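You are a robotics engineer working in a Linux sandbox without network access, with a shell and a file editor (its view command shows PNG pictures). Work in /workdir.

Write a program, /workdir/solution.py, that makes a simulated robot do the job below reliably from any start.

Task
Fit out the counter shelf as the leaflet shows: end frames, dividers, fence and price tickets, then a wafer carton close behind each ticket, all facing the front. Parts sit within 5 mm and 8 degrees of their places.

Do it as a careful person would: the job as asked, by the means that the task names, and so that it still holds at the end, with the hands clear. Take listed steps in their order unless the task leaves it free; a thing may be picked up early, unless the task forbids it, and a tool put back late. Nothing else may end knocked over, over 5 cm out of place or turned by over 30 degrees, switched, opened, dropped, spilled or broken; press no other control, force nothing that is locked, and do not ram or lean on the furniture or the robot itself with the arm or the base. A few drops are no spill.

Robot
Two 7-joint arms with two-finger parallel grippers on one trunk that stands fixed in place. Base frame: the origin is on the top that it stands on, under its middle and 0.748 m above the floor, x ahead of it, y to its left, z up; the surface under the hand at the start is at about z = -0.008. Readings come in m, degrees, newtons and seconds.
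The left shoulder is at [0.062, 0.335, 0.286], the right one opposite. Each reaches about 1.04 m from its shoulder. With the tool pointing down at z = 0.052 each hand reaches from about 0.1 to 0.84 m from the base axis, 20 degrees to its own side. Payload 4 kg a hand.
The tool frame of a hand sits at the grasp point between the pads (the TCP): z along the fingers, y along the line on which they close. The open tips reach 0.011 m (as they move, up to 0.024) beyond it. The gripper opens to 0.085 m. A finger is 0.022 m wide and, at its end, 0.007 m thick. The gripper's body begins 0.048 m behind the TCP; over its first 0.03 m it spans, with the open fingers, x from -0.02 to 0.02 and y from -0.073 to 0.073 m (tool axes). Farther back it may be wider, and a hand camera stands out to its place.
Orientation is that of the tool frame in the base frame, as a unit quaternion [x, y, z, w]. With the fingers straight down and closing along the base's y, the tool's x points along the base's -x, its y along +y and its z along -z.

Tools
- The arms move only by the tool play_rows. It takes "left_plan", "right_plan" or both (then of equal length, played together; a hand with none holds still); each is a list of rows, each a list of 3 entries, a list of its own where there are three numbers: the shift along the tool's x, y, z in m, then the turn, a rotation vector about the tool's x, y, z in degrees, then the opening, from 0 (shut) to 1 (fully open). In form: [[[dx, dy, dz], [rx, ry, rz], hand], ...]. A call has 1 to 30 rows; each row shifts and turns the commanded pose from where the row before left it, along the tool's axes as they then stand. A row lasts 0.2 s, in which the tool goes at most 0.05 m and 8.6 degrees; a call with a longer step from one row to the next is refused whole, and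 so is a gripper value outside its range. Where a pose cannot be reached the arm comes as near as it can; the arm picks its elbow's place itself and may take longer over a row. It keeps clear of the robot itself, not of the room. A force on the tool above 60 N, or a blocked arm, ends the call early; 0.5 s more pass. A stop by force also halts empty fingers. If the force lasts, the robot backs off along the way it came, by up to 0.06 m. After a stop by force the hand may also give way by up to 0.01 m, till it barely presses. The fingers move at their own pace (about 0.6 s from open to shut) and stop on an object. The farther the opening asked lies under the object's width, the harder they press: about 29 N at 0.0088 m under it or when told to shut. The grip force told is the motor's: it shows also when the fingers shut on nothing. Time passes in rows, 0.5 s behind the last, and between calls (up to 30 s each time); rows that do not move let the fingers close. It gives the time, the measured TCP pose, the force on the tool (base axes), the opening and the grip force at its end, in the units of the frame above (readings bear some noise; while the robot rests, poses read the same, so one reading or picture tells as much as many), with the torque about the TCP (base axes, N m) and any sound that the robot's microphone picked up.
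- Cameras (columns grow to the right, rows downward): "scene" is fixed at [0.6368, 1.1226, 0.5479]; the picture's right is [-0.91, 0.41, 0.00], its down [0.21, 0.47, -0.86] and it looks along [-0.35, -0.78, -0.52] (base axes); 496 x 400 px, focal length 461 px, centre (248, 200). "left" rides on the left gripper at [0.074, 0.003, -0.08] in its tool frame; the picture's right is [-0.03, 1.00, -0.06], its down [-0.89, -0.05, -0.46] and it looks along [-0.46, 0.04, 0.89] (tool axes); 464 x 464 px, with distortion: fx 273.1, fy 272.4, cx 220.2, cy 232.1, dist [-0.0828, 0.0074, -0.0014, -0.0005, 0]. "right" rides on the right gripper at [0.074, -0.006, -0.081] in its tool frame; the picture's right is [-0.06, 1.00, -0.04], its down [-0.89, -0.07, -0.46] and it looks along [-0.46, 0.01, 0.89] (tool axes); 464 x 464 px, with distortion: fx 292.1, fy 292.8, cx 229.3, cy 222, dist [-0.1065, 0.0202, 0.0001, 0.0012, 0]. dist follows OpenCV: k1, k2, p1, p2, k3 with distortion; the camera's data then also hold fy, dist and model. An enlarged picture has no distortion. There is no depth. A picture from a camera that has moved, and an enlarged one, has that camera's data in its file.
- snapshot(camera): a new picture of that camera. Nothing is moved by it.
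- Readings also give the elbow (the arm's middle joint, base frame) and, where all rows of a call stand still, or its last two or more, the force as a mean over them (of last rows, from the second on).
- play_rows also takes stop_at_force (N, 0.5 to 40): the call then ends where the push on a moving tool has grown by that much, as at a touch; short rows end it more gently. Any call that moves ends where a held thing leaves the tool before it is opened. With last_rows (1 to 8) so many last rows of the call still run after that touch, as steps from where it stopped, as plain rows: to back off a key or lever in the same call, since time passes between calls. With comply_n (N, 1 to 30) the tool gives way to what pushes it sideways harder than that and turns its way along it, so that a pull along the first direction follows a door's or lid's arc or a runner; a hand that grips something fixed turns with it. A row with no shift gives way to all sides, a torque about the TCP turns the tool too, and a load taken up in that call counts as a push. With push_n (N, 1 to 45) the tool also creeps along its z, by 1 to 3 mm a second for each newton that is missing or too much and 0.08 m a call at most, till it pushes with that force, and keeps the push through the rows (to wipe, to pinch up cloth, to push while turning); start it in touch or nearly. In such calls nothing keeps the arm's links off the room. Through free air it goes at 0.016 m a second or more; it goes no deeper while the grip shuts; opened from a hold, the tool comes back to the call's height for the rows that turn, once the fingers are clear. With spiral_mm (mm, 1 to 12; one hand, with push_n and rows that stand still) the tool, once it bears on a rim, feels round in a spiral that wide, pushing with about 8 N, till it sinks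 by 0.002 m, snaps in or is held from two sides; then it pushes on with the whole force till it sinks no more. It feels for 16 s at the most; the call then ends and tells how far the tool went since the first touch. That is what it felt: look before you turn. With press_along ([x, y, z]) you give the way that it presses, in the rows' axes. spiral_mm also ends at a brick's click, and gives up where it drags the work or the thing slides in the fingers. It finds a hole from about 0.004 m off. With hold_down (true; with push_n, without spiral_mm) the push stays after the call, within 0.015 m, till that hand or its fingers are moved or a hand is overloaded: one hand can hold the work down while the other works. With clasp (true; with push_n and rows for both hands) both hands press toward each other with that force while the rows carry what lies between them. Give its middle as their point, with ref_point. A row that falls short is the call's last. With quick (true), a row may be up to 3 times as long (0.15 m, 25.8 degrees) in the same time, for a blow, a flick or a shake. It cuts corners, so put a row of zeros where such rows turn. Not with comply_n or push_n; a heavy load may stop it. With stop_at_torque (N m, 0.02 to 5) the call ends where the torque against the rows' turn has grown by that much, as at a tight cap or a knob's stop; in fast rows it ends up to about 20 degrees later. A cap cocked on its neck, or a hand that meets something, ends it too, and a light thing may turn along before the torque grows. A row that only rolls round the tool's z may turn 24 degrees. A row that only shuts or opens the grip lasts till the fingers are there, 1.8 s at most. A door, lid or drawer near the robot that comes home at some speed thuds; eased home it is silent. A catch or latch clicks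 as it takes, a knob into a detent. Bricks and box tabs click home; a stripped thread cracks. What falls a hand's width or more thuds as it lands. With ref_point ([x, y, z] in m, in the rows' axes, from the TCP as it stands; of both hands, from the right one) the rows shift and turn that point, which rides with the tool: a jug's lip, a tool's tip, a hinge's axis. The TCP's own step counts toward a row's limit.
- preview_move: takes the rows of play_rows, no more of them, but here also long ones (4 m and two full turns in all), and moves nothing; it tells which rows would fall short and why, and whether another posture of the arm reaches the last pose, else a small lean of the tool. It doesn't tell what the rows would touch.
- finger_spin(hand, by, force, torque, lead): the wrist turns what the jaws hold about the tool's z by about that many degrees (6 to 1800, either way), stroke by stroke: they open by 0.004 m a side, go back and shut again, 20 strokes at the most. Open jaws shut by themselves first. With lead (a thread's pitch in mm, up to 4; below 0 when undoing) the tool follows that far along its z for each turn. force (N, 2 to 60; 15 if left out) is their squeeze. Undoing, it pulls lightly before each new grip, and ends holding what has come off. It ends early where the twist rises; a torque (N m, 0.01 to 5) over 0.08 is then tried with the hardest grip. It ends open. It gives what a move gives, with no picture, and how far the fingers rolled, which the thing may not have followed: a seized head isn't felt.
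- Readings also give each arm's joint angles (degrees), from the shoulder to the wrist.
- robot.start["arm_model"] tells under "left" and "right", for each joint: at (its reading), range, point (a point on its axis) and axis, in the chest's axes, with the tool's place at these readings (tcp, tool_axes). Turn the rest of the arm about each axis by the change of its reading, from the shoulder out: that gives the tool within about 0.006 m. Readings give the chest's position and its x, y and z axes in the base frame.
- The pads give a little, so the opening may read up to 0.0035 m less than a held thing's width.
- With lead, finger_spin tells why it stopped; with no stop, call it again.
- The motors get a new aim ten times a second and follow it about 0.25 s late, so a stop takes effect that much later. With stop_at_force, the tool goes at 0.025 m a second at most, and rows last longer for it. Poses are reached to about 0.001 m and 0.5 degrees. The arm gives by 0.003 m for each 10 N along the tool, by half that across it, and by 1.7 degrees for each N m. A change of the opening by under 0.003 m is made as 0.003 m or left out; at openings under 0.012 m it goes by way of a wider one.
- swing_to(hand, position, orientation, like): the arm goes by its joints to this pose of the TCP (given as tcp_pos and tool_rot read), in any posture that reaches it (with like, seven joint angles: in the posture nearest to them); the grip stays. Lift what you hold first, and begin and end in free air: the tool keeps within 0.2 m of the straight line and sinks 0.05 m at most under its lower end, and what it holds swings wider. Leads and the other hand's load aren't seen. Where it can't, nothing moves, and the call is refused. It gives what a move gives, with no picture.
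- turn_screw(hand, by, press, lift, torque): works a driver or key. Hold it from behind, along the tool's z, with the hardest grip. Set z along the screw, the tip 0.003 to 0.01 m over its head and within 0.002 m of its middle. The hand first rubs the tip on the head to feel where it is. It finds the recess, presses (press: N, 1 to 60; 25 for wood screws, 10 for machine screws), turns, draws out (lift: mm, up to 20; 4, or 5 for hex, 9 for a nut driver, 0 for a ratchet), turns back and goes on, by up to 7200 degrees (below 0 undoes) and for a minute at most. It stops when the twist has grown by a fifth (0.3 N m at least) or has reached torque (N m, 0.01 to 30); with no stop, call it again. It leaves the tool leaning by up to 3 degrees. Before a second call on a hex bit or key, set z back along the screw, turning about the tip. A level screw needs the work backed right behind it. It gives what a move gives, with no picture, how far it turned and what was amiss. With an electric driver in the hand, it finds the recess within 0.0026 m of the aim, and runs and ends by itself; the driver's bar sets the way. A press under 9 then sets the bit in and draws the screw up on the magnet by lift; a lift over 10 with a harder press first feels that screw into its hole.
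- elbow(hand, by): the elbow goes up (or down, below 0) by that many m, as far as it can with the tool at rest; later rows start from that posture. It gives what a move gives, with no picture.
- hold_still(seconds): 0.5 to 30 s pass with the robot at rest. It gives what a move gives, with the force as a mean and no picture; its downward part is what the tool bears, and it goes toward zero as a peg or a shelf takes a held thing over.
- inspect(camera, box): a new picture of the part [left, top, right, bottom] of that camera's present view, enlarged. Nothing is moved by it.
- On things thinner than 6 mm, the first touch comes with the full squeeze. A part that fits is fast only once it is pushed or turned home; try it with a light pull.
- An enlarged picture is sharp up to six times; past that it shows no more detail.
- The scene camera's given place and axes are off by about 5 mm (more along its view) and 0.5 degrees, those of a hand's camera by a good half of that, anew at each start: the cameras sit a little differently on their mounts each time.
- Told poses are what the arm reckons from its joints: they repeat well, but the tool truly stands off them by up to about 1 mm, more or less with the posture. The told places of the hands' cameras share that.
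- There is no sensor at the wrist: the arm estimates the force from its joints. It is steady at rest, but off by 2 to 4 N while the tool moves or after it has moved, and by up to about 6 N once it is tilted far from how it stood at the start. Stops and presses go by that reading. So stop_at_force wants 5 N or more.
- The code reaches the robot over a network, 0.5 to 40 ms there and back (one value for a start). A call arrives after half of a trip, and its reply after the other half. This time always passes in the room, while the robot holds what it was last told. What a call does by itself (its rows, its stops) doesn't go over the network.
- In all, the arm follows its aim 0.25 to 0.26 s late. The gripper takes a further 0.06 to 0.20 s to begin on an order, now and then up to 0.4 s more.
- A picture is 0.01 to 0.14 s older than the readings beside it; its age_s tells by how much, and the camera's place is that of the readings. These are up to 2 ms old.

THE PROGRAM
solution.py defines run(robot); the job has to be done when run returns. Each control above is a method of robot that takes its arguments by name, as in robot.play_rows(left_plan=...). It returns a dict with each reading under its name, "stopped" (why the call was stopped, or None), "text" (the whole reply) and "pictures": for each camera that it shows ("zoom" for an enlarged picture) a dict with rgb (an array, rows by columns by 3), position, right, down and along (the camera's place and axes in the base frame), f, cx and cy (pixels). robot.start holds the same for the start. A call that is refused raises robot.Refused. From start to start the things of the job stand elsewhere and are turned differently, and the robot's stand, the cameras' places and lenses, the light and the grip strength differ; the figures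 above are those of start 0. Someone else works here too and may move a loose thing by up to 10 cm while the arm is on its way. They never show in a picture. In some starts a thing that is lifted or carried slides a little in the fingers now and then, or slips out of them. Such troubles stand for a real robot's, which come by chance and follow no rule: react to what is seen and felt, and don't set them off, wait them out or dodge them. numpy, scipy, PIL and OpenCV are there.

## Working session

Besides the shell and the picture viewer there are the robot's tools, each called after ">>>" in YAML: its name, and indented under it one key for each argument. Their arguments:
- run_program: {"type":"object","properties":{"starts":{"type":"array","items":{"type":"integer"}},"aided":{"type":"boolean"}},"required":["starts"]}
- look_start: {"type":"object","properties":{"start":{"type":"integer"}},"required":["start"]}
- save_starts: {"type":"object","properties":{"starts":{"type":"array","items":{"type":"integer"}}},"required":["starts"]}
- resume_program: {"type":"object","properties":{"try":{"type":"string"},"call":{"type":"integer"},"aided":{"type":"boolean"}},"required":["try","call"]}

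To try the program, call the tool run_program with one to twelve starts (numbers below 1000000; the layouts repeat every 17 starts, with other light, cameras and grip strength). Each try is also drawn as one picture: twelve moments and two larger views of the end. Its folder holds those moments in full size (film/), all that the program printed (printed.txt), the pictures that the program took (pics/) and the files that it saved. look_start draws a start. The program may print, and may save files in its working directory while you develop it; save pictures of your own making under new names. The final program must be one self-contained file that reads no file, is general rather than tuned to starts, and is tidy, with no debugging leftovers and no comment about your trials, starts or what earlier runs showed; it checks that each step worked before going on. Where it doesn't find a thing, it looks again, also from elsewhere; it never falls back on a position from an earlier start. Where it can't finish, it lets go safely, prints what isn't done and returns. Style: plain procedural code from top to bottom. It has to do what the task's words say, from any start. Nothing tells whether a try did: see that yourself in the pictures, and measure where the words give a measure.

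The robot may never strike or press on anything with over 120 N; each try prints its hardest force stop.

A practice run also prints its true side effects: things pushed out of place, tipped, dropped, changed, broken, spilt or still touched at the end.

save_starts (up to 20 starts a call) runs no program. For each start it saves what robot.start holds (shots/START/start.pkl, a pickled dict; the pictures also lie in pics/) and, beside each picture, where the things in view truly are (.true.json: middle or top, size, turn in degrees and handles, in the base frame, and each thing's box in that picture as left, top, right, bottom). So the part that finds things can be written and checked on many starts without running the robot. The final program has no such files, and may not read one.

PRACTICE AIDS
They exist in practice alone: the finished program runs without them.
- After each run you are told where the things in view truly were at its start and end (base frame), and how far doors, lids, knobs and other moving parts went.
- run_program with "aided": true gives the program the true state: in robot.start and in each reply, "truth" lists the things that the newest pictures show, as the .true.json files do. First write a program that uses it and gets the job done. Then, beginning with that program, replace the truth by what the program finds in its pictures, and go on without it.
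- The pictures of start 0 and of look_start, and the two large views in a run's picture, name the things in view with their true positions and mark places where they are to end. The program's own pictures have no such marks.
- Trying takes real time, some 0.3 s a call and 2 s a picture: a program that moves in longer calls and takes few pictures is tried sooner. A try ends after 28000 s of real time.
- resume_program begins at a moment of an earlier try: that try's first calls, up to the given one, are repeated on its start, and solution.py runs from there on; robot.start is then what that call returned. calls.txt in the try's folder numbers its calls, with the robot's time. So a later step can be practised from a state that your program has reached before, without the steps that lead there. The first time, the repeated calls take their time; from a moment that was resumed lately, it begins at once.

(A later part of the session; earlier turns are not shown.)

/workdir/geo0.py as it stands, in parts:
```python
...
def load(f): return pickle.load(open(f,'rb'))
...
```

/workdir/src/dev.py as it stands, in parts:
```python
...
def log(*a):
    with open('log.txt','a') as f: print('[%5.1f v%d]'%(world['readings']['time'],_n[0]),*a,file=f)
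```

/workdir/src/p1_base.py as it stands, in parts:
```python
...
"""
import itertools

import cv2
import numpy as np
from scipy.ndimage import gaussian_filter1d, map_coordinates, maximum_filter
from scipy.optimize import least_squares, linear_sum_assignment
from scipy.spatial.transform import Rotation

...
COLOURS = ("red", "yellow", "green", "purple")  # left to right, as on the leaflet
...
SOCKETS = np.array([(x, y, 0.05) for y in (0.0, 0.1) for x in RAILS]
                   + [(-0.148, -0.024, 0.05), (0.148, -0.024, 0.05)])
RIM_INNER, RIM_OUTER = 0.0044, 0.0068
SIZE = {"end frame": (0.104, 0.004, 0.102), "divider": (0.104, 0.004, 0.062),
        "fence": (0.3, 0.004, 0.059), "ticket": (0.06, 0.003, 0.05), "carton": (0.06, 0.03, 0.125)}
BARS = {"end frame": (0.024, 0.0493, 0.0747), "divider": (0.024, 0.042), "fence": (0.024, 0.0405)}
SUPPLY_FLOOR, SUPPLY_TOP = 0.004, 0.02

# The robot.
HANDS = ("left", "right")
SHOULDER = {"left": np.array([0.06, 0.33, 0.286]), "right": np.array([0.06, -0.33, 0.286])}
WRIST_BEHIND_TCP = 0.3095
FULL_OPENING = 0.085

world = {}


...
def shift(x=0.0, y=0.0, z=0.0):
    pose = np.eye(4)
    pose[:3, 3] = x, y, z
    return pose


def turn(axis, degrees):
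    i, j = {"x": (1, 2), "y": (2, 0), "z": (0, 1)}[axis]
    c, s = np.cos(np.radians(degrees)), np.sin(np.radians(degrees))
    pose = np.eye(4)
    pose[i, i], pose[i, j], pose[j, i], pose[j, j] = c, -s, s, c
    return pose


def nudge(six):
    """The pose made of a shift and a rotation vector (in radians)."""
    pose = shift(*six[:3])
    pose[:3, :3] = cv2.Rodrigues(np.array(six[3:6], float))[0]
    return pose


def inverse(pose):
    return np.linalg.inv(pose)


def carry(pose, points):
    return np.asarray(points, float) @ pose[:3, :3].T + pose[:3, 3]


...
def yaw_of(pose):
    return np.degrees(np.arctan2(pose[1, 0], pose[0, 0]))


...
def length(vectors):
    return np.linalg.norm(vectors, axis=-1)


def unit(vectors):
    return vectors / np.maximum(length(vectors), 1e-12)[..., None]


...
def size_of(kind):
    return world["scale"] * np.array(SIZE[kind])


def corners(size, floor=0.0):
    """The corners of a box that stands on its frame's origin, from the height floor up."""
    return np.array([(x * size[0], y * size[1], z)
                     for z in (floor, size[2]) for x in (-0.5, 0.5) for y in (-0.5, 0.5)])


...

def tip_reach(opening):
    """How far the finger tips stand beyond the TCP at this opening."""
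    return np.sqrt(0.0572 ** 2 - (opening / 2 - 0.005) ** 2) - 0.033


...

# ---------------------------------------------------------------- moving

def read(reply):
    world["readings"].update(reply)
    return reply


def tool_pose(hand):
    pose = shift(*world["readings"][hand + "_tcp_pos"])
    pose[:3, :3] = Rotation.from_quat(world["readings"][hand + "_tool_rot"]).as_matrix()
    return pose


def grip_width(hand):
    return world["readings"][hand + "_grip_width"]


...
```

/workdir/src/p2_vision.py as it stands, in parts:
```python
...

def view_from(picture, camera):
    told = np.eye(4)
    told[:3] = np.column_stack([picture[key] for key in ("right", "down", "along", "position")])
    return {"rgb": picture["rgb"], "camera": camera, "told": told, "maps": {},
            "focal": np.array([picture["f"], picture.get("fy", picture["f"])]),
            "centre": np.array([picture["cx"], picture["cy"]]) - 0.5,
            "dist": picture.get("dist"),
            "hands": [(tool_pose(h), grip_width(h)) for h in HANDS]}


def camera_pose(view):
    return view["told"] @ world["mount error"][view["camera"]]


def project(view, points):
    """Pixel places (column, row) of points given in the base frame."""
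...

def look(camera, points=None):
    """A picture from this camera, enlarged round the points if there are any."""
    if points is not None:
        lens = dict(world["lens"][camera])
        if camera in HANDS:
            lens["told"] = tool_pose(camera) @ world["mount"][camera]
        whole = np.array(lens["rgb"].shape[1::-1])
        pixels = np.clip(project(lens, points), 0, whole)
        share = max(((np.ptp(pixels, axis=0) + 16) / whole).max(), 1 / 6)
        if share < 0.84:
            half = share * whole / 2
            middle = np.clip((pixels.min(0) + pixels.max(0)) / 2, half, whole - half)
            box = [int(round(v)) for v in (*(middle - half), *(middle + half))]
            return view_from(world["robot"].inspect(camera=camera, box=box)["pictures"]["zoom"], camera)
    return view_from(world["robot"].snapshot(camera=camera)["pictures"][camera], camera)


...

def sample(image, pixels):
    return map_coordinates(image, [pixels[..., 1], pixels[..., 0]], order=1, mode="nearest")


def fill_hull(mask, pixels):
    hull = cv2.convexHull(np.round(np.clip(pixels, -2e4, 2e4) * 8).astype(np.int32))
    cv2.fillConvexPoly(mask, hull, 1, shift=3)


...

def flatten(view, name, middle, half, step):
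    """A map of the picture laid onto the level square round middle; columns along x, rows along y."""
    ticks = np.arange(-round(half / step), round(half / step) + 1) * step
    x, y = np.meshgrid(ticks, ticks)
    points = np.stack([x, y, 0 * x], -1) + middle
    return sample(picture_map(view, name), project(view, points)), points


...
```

View /workdir/tmp/a.png

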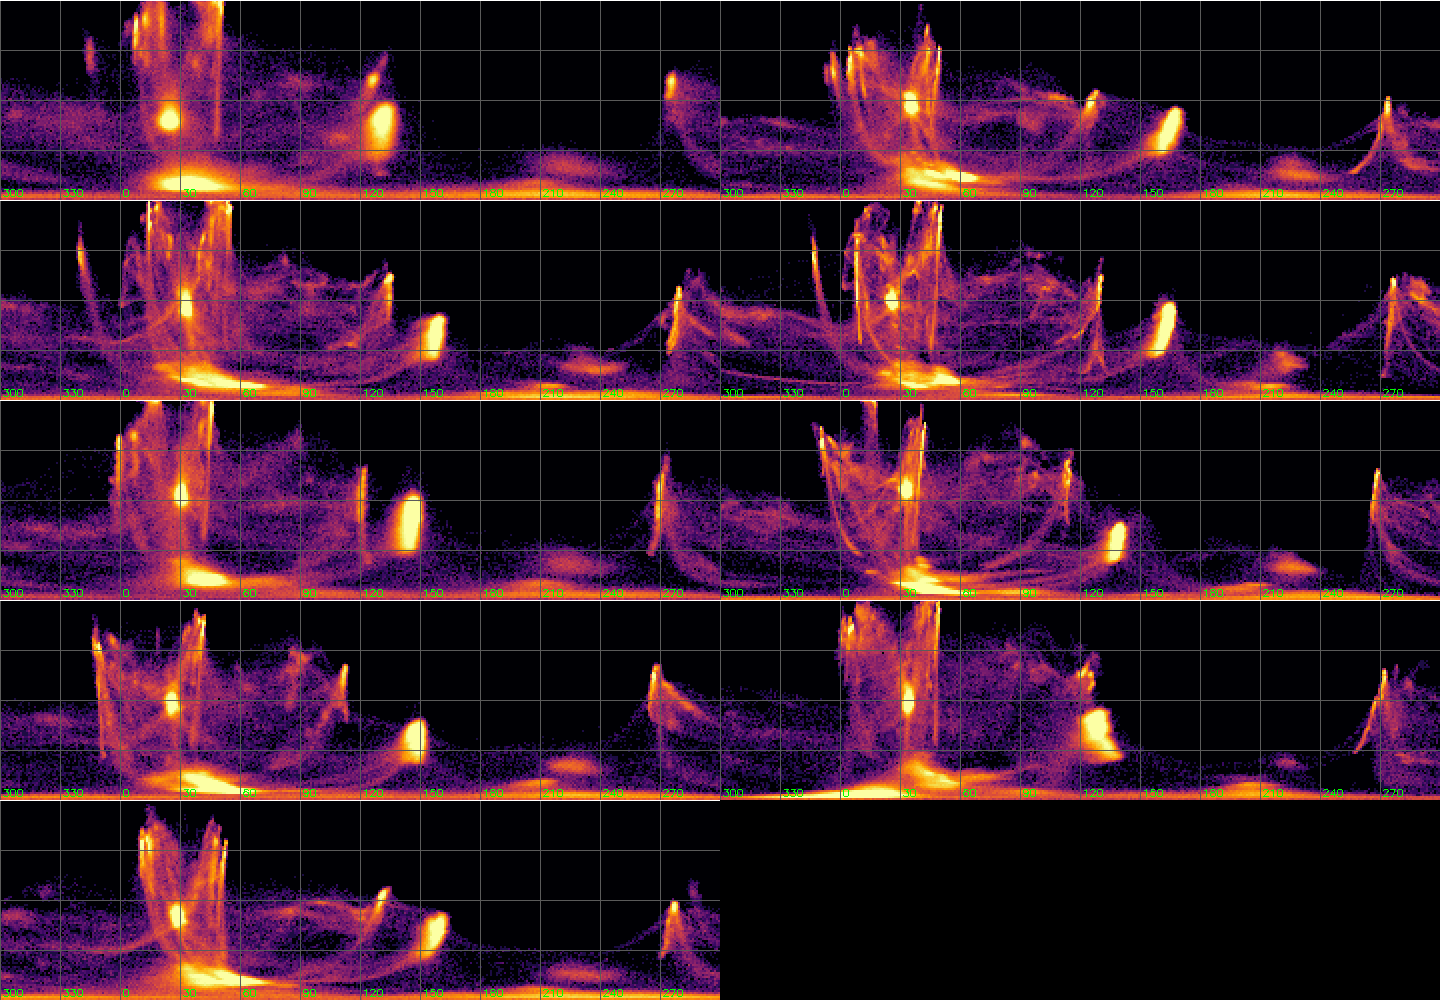

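```bash
cd /workdir/src; mkdir -p old; cp p1_base.py p2_vision.py old/; git -C /workdir status >/dev/null 2>&1; 
python3 - <<'E'
s=open('old/p1_base.py').read()
a=s.index('def tip_reach'); b=s.index('# ---------------------------------------------------------------- moving')
head=s[:a].rstrip()+'\n'
head=head.replace('from scipy.ndimage import gaussian_filter1d, map_coordinates, maximum_filter\nfrom scipy.optimize import least_squares, linear_sum_assignment\n',
 'from scipy.ndimage import gaussian_filter1d, map_coordinates, maximum_filter, maximum_filter1d\nfrom scipy.optimize import least_squares\nfrom scipy.spatial import cKDTree\n')
head=head.replace('import itertools\n','import functools\nimport itertools\n')
head=head.replace('''BARS = {"end frame": (0.024, 0.0493, 0.0747), "divider": (0.024, 0.042), "fence": (0.024, 0.0405)}
SUPPLY_FLOOR, SUPPLY_TOP = 0.004, 0.02
''','''BARS = {"end frame": (0.026, 0.0555, 0.085), "divider": (0.026, 0.045), "fence": (0.026, 0.042)}
SUPPLY_FLOOR, SUPPLY_TOP = 0.004, 0.019
''')
head=head.replace('WRIST_BEHIND_TCP = 0.3095\n','UPPER_ARM, FOREARM, WRIST_BEHIND_TCP = 0.4208, 0.3143, 0.3095\n')
head=head.replace('world = {}\n','UP = np.array([0.0, 0.0, 1.0])\nworld = {}\nchance = np.random.default_rng(0)\n')
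head=head.replace('''def inverse(pose):''','''def about(pivot, change):
    """A change given in the pivot's frame, as it acts in the frame that the pivot is given in."""
    return pivot @ change @ inverse(pivot)


def inverse(pose):''')
open('p1_base.py','w').write(head)
v=open('old/p2_vision.py').read()
open('p3_vision.py','w').write(v)
E
rm p2_vision.py
cat > p2_shapes.py <<'E'


# ---------------------------------------------------------------- shapes
# A prism is given by its two end faces. A solid is a prism given by ten outward planes.

def brick(x, y, z):
    return np.array([[(x[0], y[0], h), (x[1], y[0], h), (x[1], y[1], h), (x[0], y[1], h)] for h in z])


def rod(a, b, radius):
    along = unit(np.subtract(b, a))
    across = unit(np.cross(along, (0, 1, 0) if abs(along[1]) < 0.9 else UP))
    angles = (np.arange(8)[:, None] + 0.5) * np.pi / 4
    ring = 1.05 * radius * (np.cos(angles) * across + np.sin(angles) * np.cross(along, across))
    return np.array([ring + a, ring + b])


def solids_of(prisms):
    solids = []
    for prism in prisms:
        axis = prism[1, 0] - prism[0, 0]
        normals = unit(np.vstack([np.cross(np.roll(prism[0], 1, 0) - prism[0], axis), axis, axis]))
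        planes = np.column_stack([normals, -(normals * np.vstack([prism[0], prism[:, 0]])).sum(1)])
        planes *= -np.sign(planes @ np.r_[prism.mean((0, 1)), 1])[:, None]
        solids.append(planes[np.arange(10) % len(planes)])
    return np.reshape(solids, (-1, 10, 4))


def beads(a, b, pitch):
    """Evenly spread points from a to b, at most a pitch apart."""
    return np.linspace(a, b, int(np.ceil(length(np.subtract(b, a)).max() / pitch)) + 1)


def skin_of(prism, pitch):
    """Points all over a prism's surface."""
    face = prism[0]
    rings = [np.vstack([beads(a, b, pitch)[1:] for a, b in zip(ring, np.roll(ring, 1, 0))])
             for ring in beads(face, 0.9 * face.mean(0) + 0.1 * face, 2 * pitch)]
    axis = prism[1, 0] - face[0]
    return np.vstack([*beads(rings[0], rings[0] + axis, pitch), *rings[1:], *(ring + axis for ring in rings[1:])])


def distances(points, solids):
    """How far each point (columns) lies outside each solid (rows)."""
    planes = solids.transpose(1, 0, 2).reshape(-1, 4).astype(np.float32)
    heights = planes[:, :3] @ points.T.astype(np.float32) + planes[:, 3:]
    return heights.reshape(10, len(solids), len(points)).max(0)


def gap(points, solids):
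    """The least distance between the points and the solids, as far as it is under 5 cm."""
    near = distances(points[::12], solids).min(1) < 0.09
    return distances(points, solids[near]).min(initial=0.05)


def screened(eye, points, solids, beyond=-0.004):
    """Whether a solid cuts the line of sight to each point, up to so far beyond it."""
    rays = points - eye
    height = (solids @ np.r_[eye, 1]).T[..., None].astype(np.float32)
    slope = (solids[..., :3].transpose(1, 0, 2) @ unit(rays).T).astype(np.float32) + 1e-9
    crossing = -height / slope
    enter = np.where(slope < 0, crossing, 0).max(0)
    leave = np.where(slope > 0, crossing, np.inf).min(0)
    return (enter < np.minimum(leave, length(rays) + beyond)).any(0)


def tip_reach(opening):
    """How far the finger tips stand beyond the TCP at this opening."""
    return np.sqrt(0.0572 ** 2 - (opening / 2 - 0.005) ** 2) - 0.033


def hand_prisms(opening):
    """The hand in the tool frame, from the fingers back to the wrist."""
    pad, tip = opening / 2, tip_reach(opening)
    knuckle_y = np.interp(opening, (0, 0.0425), (0.0625, 0.069))
    knuckle_z = np.interp(opening, (0, FULL_OPENING), (-0.066, -0.088))
    finger = [(pad, tip), (pad + 0.007, tip), (pad + 0.012, tip - 0.009),
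              (pad + 0.013, tip - 0.038), (pad, tip - 0.038)]
    link = [(pad, tip - 0.038), (pad + 0.015, tip - 0.038), (0.02, -0.08), (0.006, -0.08)]
    knuckle = [(pad + 0.013, tip - 0.038), (pad + 0.029, tip - 0.043), (knuckle_y, knuckle_z + 0.003),
               (knuckle_y, knuckle_z - 0.007), (0.035, -0.095), (0.02, -0.08)]
    prisms = [np.array([[(x, side * y, z) for y, z in outline] for x in (-half, half)])
              for outline, half in ((finger, 0.011), (link, 0.0195), (knuckle, 0.0135))
              for side in (-1, 1)]
    return prisms + [brick((-0.016, 0.016), (-0.042, 0.042), (-0.048, -0.095)),
                     brick((-0.053, -0.03), (-0.018, 0.018), (-0.08, -0.12)),
                     brick((0.064, 0.098), (-0.02, 0.02), (-0.076, -0.115)),
                     brick((0.03, 0.08), (-0.046, 0.046), (-0.138, -0.168)),
                     rod((0, 0, -0.095), (0, 0, -0.35), 0.039)]


@functools.lru_cache(maxsize=None)
def hand_body(opening):
    """The hand's solids and points on its surface, in the tool frame."""
    prisms = hand_prisms(opening)
    pitches = [0.004] * 2 + [0.008] * 4 + [0.012] * 4 + [0.02]
    return solids_of(prisms), np.vstack([skin_of(*pair) for pair in zip(prisms, pitches)])


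def wires_of(kind):
    """The straight pieces of a wire part: their ends and radius."""
    half, top, bend = SIZE[kind][0] / 2 - 0.002, SIZE[kind][2] - 0.002, 0.0085
    side = [(half, 0.002), (half, top - bend), (half - 0.29 * bend, top - 0.29 * bend), (half - bend, top)]
    hoop = side + [(-x, z) for x, z in side[::-1]]
    pieces = [(a, b, 0.002) for a, b in zip(hoop, hoop[1:])]
    pieces += [((-half, z), (half, z), 0.0017) for z in BARS[kind]]
    if kind == "fence":
        pieces += [((x, BARS[kind][0]), (x, top), 0.001) for x in np.linspace(-half, half, 9)[1:-1]]
    scale = world["scale"]
    return [(scale * np.array([a[0], 0, a[1]]), scale * np.array([b[0], 0, b[1]]), scale * radius)
            for a, b, radius in pieces]


@functools.lru_cache(maxsize=None)
def part_body(kind):
    """A part's solids and points all over it, in its own frame."""
    if kind in BARS:
        wires = wires_of(kind)
        return solids_of([rod(*wire) for wire in wires]), np.vstack([beads(a, b, 0.004) for a, b, _ in wires])
    x, y, z = size_of(kind)
    prism = brick((-x / 2, x / 2), (-y / 2, y / 2), (0, z))
    return solids_of([prism]), skin_of(prism, 0.006)


def pose_of(part):
    return tool_pose(part["hand"]) @ inverse(part["grasp"]) if part["hand"] else part["pose"]


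def middle_of(kind, pose):
    return pose @ shift(z=size_of(kind)[2] / 2)


def shelf_solids():
    prisms = [brick((-0.168, 0.168), (-0.048, 0.124), (0, 0.028)),
              brick((-0.154, 0.154), (-0.06, -0.048), (0, 0.03)),
              brick((-0.166, 0.166), (0.116, 0.124), (0, 0.154))]
    prisms += [rod(socket * (1, 1, 0), socket - (0, 0, 0.002), RIM_OUTER) for socket in SOCKETS]
    return solids_of([world["scale"] * prism for prism in prisms]) @ inverse(world["shelf"])


def scenery(without=None):
    """The solids of all that stands still. Tops are taken a little low, since finger tips may touch them."""
    robot = [rod(SHOULDER[hand] * (1, 1, 0), SHOULDER[hand] + 0.05 * UP, 0.052) for hand in HANDS]
    robot += [rod((0, 0, -0.01), (0, 0, 0.08), 0.05), rod((-0.08, 0, 0.115), (0.06, 0, 0.115), 0.025),
              rod((0, 0, 0.1), (-0.136, 0, 0.647), 0.025)]
    solids = [solids_of([brick((-2, 2), (-2, 2), (-1, world["counter"] - 0.002))] + robot + world["supplies"])]
    if world["shelf"] is not None:
        solids.append(shelf_solids())
    return np.vstack(solids + [part_body(part["kind"])[0] @ inverse(part["pose"]) for part in world["parts"]
                               if part is not without and not part["hand"] and not part["lost"]])


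def back_room():
    """The room behind the shelf that belongs to the leaflet and to the wall."""
    wall = solids_of([brick((0.46, 1), (-2, 2), (-1, 2))]) @ turn("z", 45)
    if world["shelf"] is None:
        return wall
    slope = np.array([[(x, y, z) for y, z in ((0.17, 0), (0.35, 0.27), (0.6, 0.27), (0.6, 0))] for x in (-0.35, 0.4)])
    return np.vstack([wall, solids_of([slope]) @ inverse(world["shelf"])])


def wrist_of(pose):
    return pose[:3, 3] - WRIST_BEHIND_TCP * pose[:3, 2]


def arm_solids(hand):
    """The arm and its hand as they stand now."""
    pose, elbow = tool_pose(hand), np.array(world["readings"][hand + "_elbow"])
    links = solids_of([rod(SHOULDER[hand], elbow, 0.05), rod(elbow, wrist_of(pose), 0.05)])
    return np.vstack([links, hand_body(round(grip_width(hand), 3))[0] @ inverse(pose)])
E
python3 - <<'E'
p='/workdir/src/p3_vision.py'; s=open(p).read()
a=s.index('def view_from'); b=s.index('def camera_pose')
s=s[:a]+'''def view_from(picture, hand):
    told = np.eye(4)
    told[:3] = np.column_stack([picture[key] for key in ("right", "down", "along", "position")])
    return {"rgb": picture["rgb"], "hand": hand, "told": told, "maps": {},
            "focal": np.array([picture["f"], picture.get("fy", picture["f"])]),
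            "centre": np.array([picture["cx"], picture["cy"]]) - 0.5,
            "dist": picture.get("dist"),
            "hands": [(tool_pose(h), grip_width(h)) for h in HANDS],
            "other arm": arm_solids(OTHER[hand])}


'''+s[b:]
s=s.replace('view["camera"]','view["hand"]')
a=s.index('def look(camera'); b=s.index('def sample(')
s=s[:a]+'''def lens_at(hand, pose):
    """What is needed to project into this hand's camera with the tool at this pose."""
    return dict(world["lens"][hand], told=pose @ world["mount"][hand])


def look(hand, points=None):
    """A picture from this hand's camera, enlarged round the points if there are any."""
    if points is not None:
        side = world["lens"][hand]["rgb"].shape[0]
        pixels = np.clip(project(lens_at(hand, tool_pose(hand)), points), 0, side)
        half = max(np.ptp(pixels, axis=0).max() / 2 + 14, side / 12)
        if half < 0.42 * side:
            middle = np.clip((pixels.min(0) + pixels.max(0)) / 2, half, side - half)
            box = [int(round(v)) for v in (*(middle - half), *(middle + half))]
            return view_from(world["robot"].inspect(camera=hand, box=box)["pictures"]["zoom"], hand)
    return view_from(world["robot"].snapshot(camera=hand)["pictures"][hand], hand)


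'''+s[b:]
a=s.index('def fill_hull'); b=s.index('def flatten')
s=s[:a]+'''def hidden_by_hands(view):
    mask = np.zeros(view["rgb"].shape[:2], np.uint8)
    for pose, opening in view["hands"]:
        for prism in hand_prisms(opening):
            points = carry(pose, prism.reshape(-1, 3))
            if carry(inverse(camera_pose(view)), points)[:, 2].min() > 0.004:
                pixels = np.round(np.clip(project(view, points), -2e4, 2e4) * 8).astype(np.int32)
                cv2.fillConvexPoly(mask, cv2.convexHull(pixels), 1, shift=3)
    mask = cv2.dilate(mask, np.ones((3, 3), np.uint8), iterations=5)
    mask[:2] = mask[-2:] = mask[:, :2] = mask[:, -2:] = 1
    return mask


def picture_map(view, name):
    """One figure for each pixel: whether a hand hides it, how bright or dark it is, or how like a colour."""
    if name not in view["maps"]:
        r, g, b = np.moveaxis(view["rgb"] / world["cast"][view["hand"]], -1, 0)
        strongest = np.maximum(np.maximum(r, g), b) + 15
        if name == "hidden":
            image = hidden_by_hands(view)
        elif name == "bright":
            image = (r + g + b) / 3
        elif name == "dark":
            image = -0.5 * np.log(strongest)
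        else:
            excess = {"red": r - g - np.abs(g - b) / 2, "yellow": np.minimum(r, g) - b,
                      "green": g - np.maximum(r, b), "purple": 1.3 * (np.minimum(b, 1.5 * r) - g)}[name]
            image = np.maximum(excess / strongest, 0)
        view["maps"][name] = image.astype(np.float32)
    return view["maps"][name]


'''+s[b:]
s=s.rstrip('\n')+'''


# ---------------------------------------------------------------- finding the parts

def outline(kind, eye):
    """Points of a part's outline as seen from the eye, and the outward direction at each; all in its frame."""
    points, outward = [], []
    if kind in BARS:
        for a, b, radius in wires_of(kind):
            spine = beads(a, b, 0.004)
            across = unit(np.cross(b - a, spine - eye))
            points += [spine + radius * across, spine - radius * across]
            outward += [across, -across]
    else:
        box = corners(size_of(kind))
        for i, j in itertools.combinations(range(8), 2):
            if i ^ j in (1, 2, 4):
                edge = beads(box[i], box[j], 0.002)[1:-1]
                across = unit(np.cross(box[j] - box[i], edge - eye))
                points.append(edge)
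                outward.append(across * np.sign(((edge - box.mean(0)) * across).sum(1))[:, None])
    points, outward = np.vstack(points), np.vstack(outward)
    margin = 0.001 if kind in BARS else 0.0001
    free = ~screened(eye, points + margin * outward, part_body(kind)[0], beyond=1)
    return points[free], outward[free]


def edge_profiles(part, pose, view, solids, offsets):
    """The visible outline in the base frame, how much like the part's edge the picture is at these
    offsets across it, and the share of the outline that is visible."""
    eye = camera_pose(view)[:3, 3]
    points, outward = outline(part["kind"], carry(inverse(pose), eye))
    points, outward = carry(pose, points), outward @ pose[:3, :3].T
    seen = sample(picture_map(view, "hidden"), project(view, points)) == 0
    seen &= ~screened(eye, points, np.vstack([solids, view["other arm"]]))
    points, outward = points[seen], outward[seen]
    pixels = project(view, points[:, None] + outward[:, None] * offsets[:, None])
    blur = max(0.7 * length(pose[:3, 3] - eye) / view["focal"][0], 0.0003) / (offsets[1] - offsets[0])
    profiles = sample(picture_map(view, part["colour"]), pixels)
    drop = np.maximum(-3 * blur * gaussian_filter1d(profiles, blur, axis=1, order=1, mode="nearest"), 0)
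    likeness = drop / (drop + 0.1)
    likeness[sample(picture_map(view, "hidden"), pixels) > 0] = 0.15
    return points, outward, likeness, seen.mean()


def polish(part, pose, views, leeway, pivot=None, rounds=5):
    """Fit a part's outline to the pictures. The leeway is three shifts and three turns in the pivot's axes.

    Returns the pose, the share of the visible outline that lies on an edge, and the share that is visible.
    """
    pivot = middle_of(part["kind"], pose) if pivot is None else pivot
    leeway = np.r_[leeway[:3], np.radians(leeway[3:])] + 1e-9
    solids = scenery(without=part)
    step, moved = 0.0002, np.zeros(6)
    offsets = step * np.arange(-110, 111)
    for spread in (*0.5 ** np.arange(rounds), 0):
        now = pivot @ nudge(moved)
        sights = [edge_profiles(part, now @ inverse(pivot) @ pose, view, solids, offsets) for view in views]
        points, outward, likeness = (np.vstack([sight[i] for sight in sights]) for i in range(3))
        if len(points) < 12:
            return pose, 0.0, 0.0
        outward = outward @ now[:3, :3]
        levers = np.hstack([outward, np.cross(carry(inverse(now), points), outward)]) / step
        starts = np.arange(len(points)) * len(offsets)
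        best = np.zeros(6)
        for width in spread * 0.6 ** np.arange(5 if spread else 0):
            slack = 0.25 * width * length(levers * leeway).mean()
            widened = gaussian_filter1d(maximum_filter1d(likeness, 1 + 2 * int(slack), axis=1), 0.5 + slack, axis=1)
            trials = best + width * leeway * np.vstack([np.zeros(6), chance.normal(size=(600, 6))])
            places = np.clip(trials @ levers.T + len(offsets) / 2, 0, len(offsets) - 1).astype(int)
            scores = widened.ravel()[places + starts].mean(1) - 0.002 * (((moved + trials) / leeway) ** 2).sum(1)
            best = trials[scores.argmax()]
        moved += best
    on_edge = likeness[:, np.abs(offsets) < 0.0007].max(1) > 0.4
    return now @ inverse(pivot) @ pose, on_edge.mean(), np.mean([sight[3] for sight in sights])


def stain(view, colour, level):
    """The pixels that may belong to a part of this colour; for wire, the thin dark ones."""
    image = picture_map(view, colour)
    patch = cv2.getStructuringElement(cv2.MORPH_ELLIPSE, (1 + 2 * int(view["focal"][0] / 45),) * 2)
    closed = cv2.morphologyEx(cv2.GaussianBlur(image, (0, 0), 0.7), cv2.MORPH_CLOSE, patch)
    if colour == "dark":
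        closed = 2.5 * cv2.morphologyEx(cv2.GaussianBlur(image, (0, 0), 0.7), cv2.MORPH_TOPHAT, patch)
    return cv2.dilate((closed > level).astype(np.uint8), cv2.getStructuringElement(cv2.MORPH_CROSS, (3, 3)))


def carve(part, views, middle, level):
    """The points of free space round middle that have the part's colour in nearly all the pictures."""
    pitch = 0.0025
    ticks = np.arange(-0.24, 0.24, pitch)
    layer = np.stack(np.meshgrid(ticks + middle[0], ticks + middle[1], [world["counter"] + 0.002]), -1).reshape(-1, 3)
    verdicts = [np.where(picture_map(view, "hidden") > 0, 0, 2.0 * stain(view, part["colour"], level) - 1)
                for view in views]
    solids, cloud = scenery(without=part), []
    for height in np.arange(0, 0.2, pitch):
        points, hits, misses = layer + height * UP, np.zeros(len(layer)), np.zeros(len(layer))
        for view, verdict in zip(views, verdicts):
            columns, rows = np.clip(project(view, points) + 0.5, 0, len(verdict) - 1).astype(int).T
            hits, misses = hits + (verdict[rows, columns] > 0), misses + (verdict[rows, columns] < 0)
            alive = misses <= (len(views) > 4)
            points, hits, misses = points[alive], hits[alive], misses[alive]
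        points = points[hits >= 3 + misses]
        cloud.append(points[distances(points, solids).min(0) > 0.0025])
    return np.vstack(cloud)


def nestle(kind, cloud, upright):
    """Different poses at which the part lies within the cloud, the best first."""
    tree, count = cKDTree(cloud), 1000
    model = part_body(kind)[1] - size_of(kind)[2] / 2 * UP
    model = model[chance.choice(len(model), 48, replace=False)]
    middles = cloud[chance.integers(len(cloud), size=count)]
    turns = Rotation.from_quat(chance.normal(size=(count, 4)) * ((0, 0, 1, 1) if upright else 1)).as_matrix()
    if upright:
        middles[:, 2] = world["counter"] + SUPPLY_FLOOR + size_of(kind)[2] / 2
    free = np.array([1, 1, 0 if upright else 1])
    for radius in np.geomspace(0.03, 0.004, 16):
        points = model @ turns.transpose(0, 2, 1) + middles[:, None]
        misses, nearest = tree.query(points, eps=0.3, distance_upper_bound=3 * radius)
        weights = (1e-9 + 1 / (1 + (misses / radius) ** 2))[..., None]
        weights /= weights.sum(1, keepdims=True)
        targets = points + (cloud[nearest % len(cloud)] - points) * free
        source, target = (weights * points).sum(1), (weights * targets).sum(1)
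        overlap = ((targets - target[:, None]) * weights * free).transpose(0, 2, 1) @ ((points - source[:, None]) * free)
        left, _, right = np.linalg.svd(overlap + np.diag(1.0 - free) + 1e-7 * np.eye(3))
        left[:, :, 2] *= np.linalg.det(left @ right)[:, None]
        turns = left @ right @ turns
        middles = (left @ right @ (middles - source)[..., None])[..., 0] + target
    costs = np.clip(misses, 0.002, 0.006).mean(1) + 0.002 * middles[:, 2]
    poses, taken = [], []
    for i in np.argsort(costs)[:300]:
        if all(other.query(points[i])[0].max() > 0.008 for other in taken):
            pose = shift(*middles[i])
            pose[:3, :3] = turns[i]
            poses.append(pose @ shift(z=-size_of(kind)[2] / 2))
            taken.append(cKDTree(carry(poses[-1], part_body(kind)[1])))
    return poses


def detect(part, views, middle, upright):
    """The pose of a part somewhere round middle, or None. Upright means as it stands in the supply."""
    leeway = (0.004, 0.004, 0.001, 3, 0.3, 4) if upright else (0.005, 0.005, 0.005, 8, 6, 6)
    if part["kind"] == "fence":
        leeway = (*leeway[:4], leeway[4] / 3, leeway[5] / 3)
    best, found = 0.0, None
    for level in (0.42, 0.3, 0.55, 0.2):
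        cloud = carve(part, views, middle, level)
        for pose in nestle(part["kind"], cloud, upright)[:5] if len(cloud) > 50 else []:
            pose, match, seen = polish(part, pose, views, leeway, rounds=3)
            inside = distances(carry(pose, part_body(part["kind"])[1]), scenery(without=part)).min(0) < 0.001
            score = match * min(1, 0.6 + seen) - inside.mean()
            if score > best:
                best, found = score, pose
        if best > 0.8:
            break
    return found if best > 0.6 else None
'''
open(p,'w').write('\n'+s if not s.startswith('\n\n') else s)
p='/workdir/src/p1_base.py'; s=open(p).read()
s=s.replace('HANDS = ("left", "right")\n','HANDS = ("left", "right")\nOTHER = {"left": "right", "right": "left"}\n')
open(p,'w').write(s)
E
head -5 p3_vision.py
```

```text
# ---------------------------------------------------------------- pictures

def view_from(picture, hand):
```

```bash
cd /workdir; cat > off.py <<'E'
import glob,pickle,sys,time
for f in sorted(glob.glob('/workdir/src/p[0-9]_*.py')): exec(compile(open(f).read(),f,'exec'))
np.set_printoptions(precision=4,suppress=True,linewidth=170)
def ldv(run,n,setw=True):
    v,w=pickle.load(open(glob.glob(f'/workdir/runs/{run}/v{n:03d}.pk')[0],'rb'))
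    v.setdefault('hand',v.get('camera')); v.setdefault('other arm',np.zeros((0,10,4))); v['n']=n
    if setw:
        world.clear(); world.update({'cast':{h:np.ones(3) for h in HANDS},'parts':[],'supplies':[]}); world.update(w)
    return v
def draw(v,polys,k=2,im=None,col=(0,255,255),hid=False):
    if im is None:
        im=v['rgb'][:,:,::-1].copy()
        if hid: im[picture_map(v,'hidden')>0,0]=150
        im=cv2.resize(im,None,fx=k,fy=k,interpolation=cv2.INTER_CUBIC); cv2.putText(im,str(v.get('n')),(4,14),0,0.5,(0,255,255),1)
    for P in polys:
        uv=(project(v,np.atleast_2d(P))+0.5)*k-0.5
        if len(uv)==1: cv2.circle(im,tuple(np.round(uv[0]*16).astype(int)),8,col,-1,cv2.LINE_AA,4)
        else: cv2.polylines(im,[np.round(np.clip(uv,-1e4,1e4)*16).astype(np.int32)],False,col,1,cv2.LINE_AA,4)
    return im
def lines(kind,pose):
    if kind in BARS: return [carry(pose,beads(a,b,0.02)) for a,b,_ in wires_of(kind)]
    B=corners(size_of(kind)); s=size_of(kind)
    return [carry(pose,beads(B[i],B[j],0.02)) for i,j in itertools.combinations(range(8),2) if i^j in(1,2,4)]+[carry(pose,np.array([(-.15,-.5,.8),(0,-.5,1),(.15,-.5,.8)])*s)]
def mont(ims,cols,f='/workdir/tmp/a.png'):
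    h=max(i.shape[0] for i in ims);w=max(i.shape[1] for i in ims); W=np.zeros((h*((len(ims)+cols-1)//cols),w*cols,3),np.uint8)
    for k,i in enumerate(ims):
        if i.ndim==2: i=np.dstack([np.clip(i*255,0,255).astype(np.uint8)]*3)
        W[h*(k//cols):h*(k//cols)+i.shape[0],w*(k%cols):w*(k%cols)+i.shape[1]]=i
    cv2.imwrite(f,W)
E
cat > tmp/t1.py <<'E'
exec(open('/workdir/off.py').read())
run=sys.argv[1]
B=[ldv(run,n) for n in(3,8,9)]; I=[ldv(run,n) for n in(14,15,16)]
for vs,x,lst in((B,-0.3,[('fence','dark'),('end frame','dark'),('end frame','dark')]+[('divider','dark')]*3),(I,0.29,[(k,c) for k in('carton','ticket') for c in COLOURS])):
    mid=carry(world['shelf'],(x,0.03,0))
    for k,c in lst:
        t=time.time(); p={'kind':k,'colour':c,'hand':None,'lost':True,'pose':None}; world['parts'].append(p)
        P=detect(p,vs,mid,True)
        if P is None: print(k,c,None,time.time()-t); continue
        P,m,sn=polish(p,P,vs,(0.002,0.002,0.001,2,0.3,1)); p.update(pose=P,lost=False)
        print(k,c,middle_of(k,P)[:3,3],round(yaw_of(P),1),P[:2,2],round(m,2),round(sn,2),round(time.time()-t,1))
L=[l for p in world['parts'] if not p['lost'] for l in lines(p['kind'],p['pose'])]
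mont([draw(v,L,k=1.3) for v in B+I],3)
E
python3 tmp/t1.py 008_start1
```

```text
fence dark [0.5894 0.6285 0.0354] 143.7 [-0.0196 -0.0261] 0.97 0.86 3.6
end frame dark [0.6319 0.4659 0.0591] 53.4 [ 0.0338 -0.0243] 0.98 1.0 2.6
end frame dark [0.5805 0.504  0.0584] 53.4 [ 0.0397 -0.025 ] 0.97 1.0 2.7
divider dark [0.4224 0.6202 0.0365] 53.6 [-0.0279  0.018 ] 0.98 1.0 2.1
divider dark [0.5259 0.5443 0.0366] -126.5 [-0.0254  0.0211] 0.96 1.0 2.0
divider dark [0.4742 0.5822 0.0363] 53.5 [-0.0393  0.0263] 0.97 1.0 1.9
carton red [0.1652 0.0347 0.0702] 50.6 [-0.002  -0.0076] 0.69 1.0 7.0
carton yellow [0.1147 0.0783 0.0713] -127.6 [-0.0451  0.0182] 0.91 0.94 1.9
carton green None 3.528876543045044
carton purple None 5.721786022186279
ticket red [0.0857 0.2282 0.031 ] -130.6 [-0.0224  0.0176] 0.73 1.0 4.0
ticket yellow None 5.295678377151489
ticket green None 2.5390207767486572
ticket purple [0.0238 0.1549 0.0297] -130.8 [-0.0333  0.0231] 0.7 1.0 4.2
```

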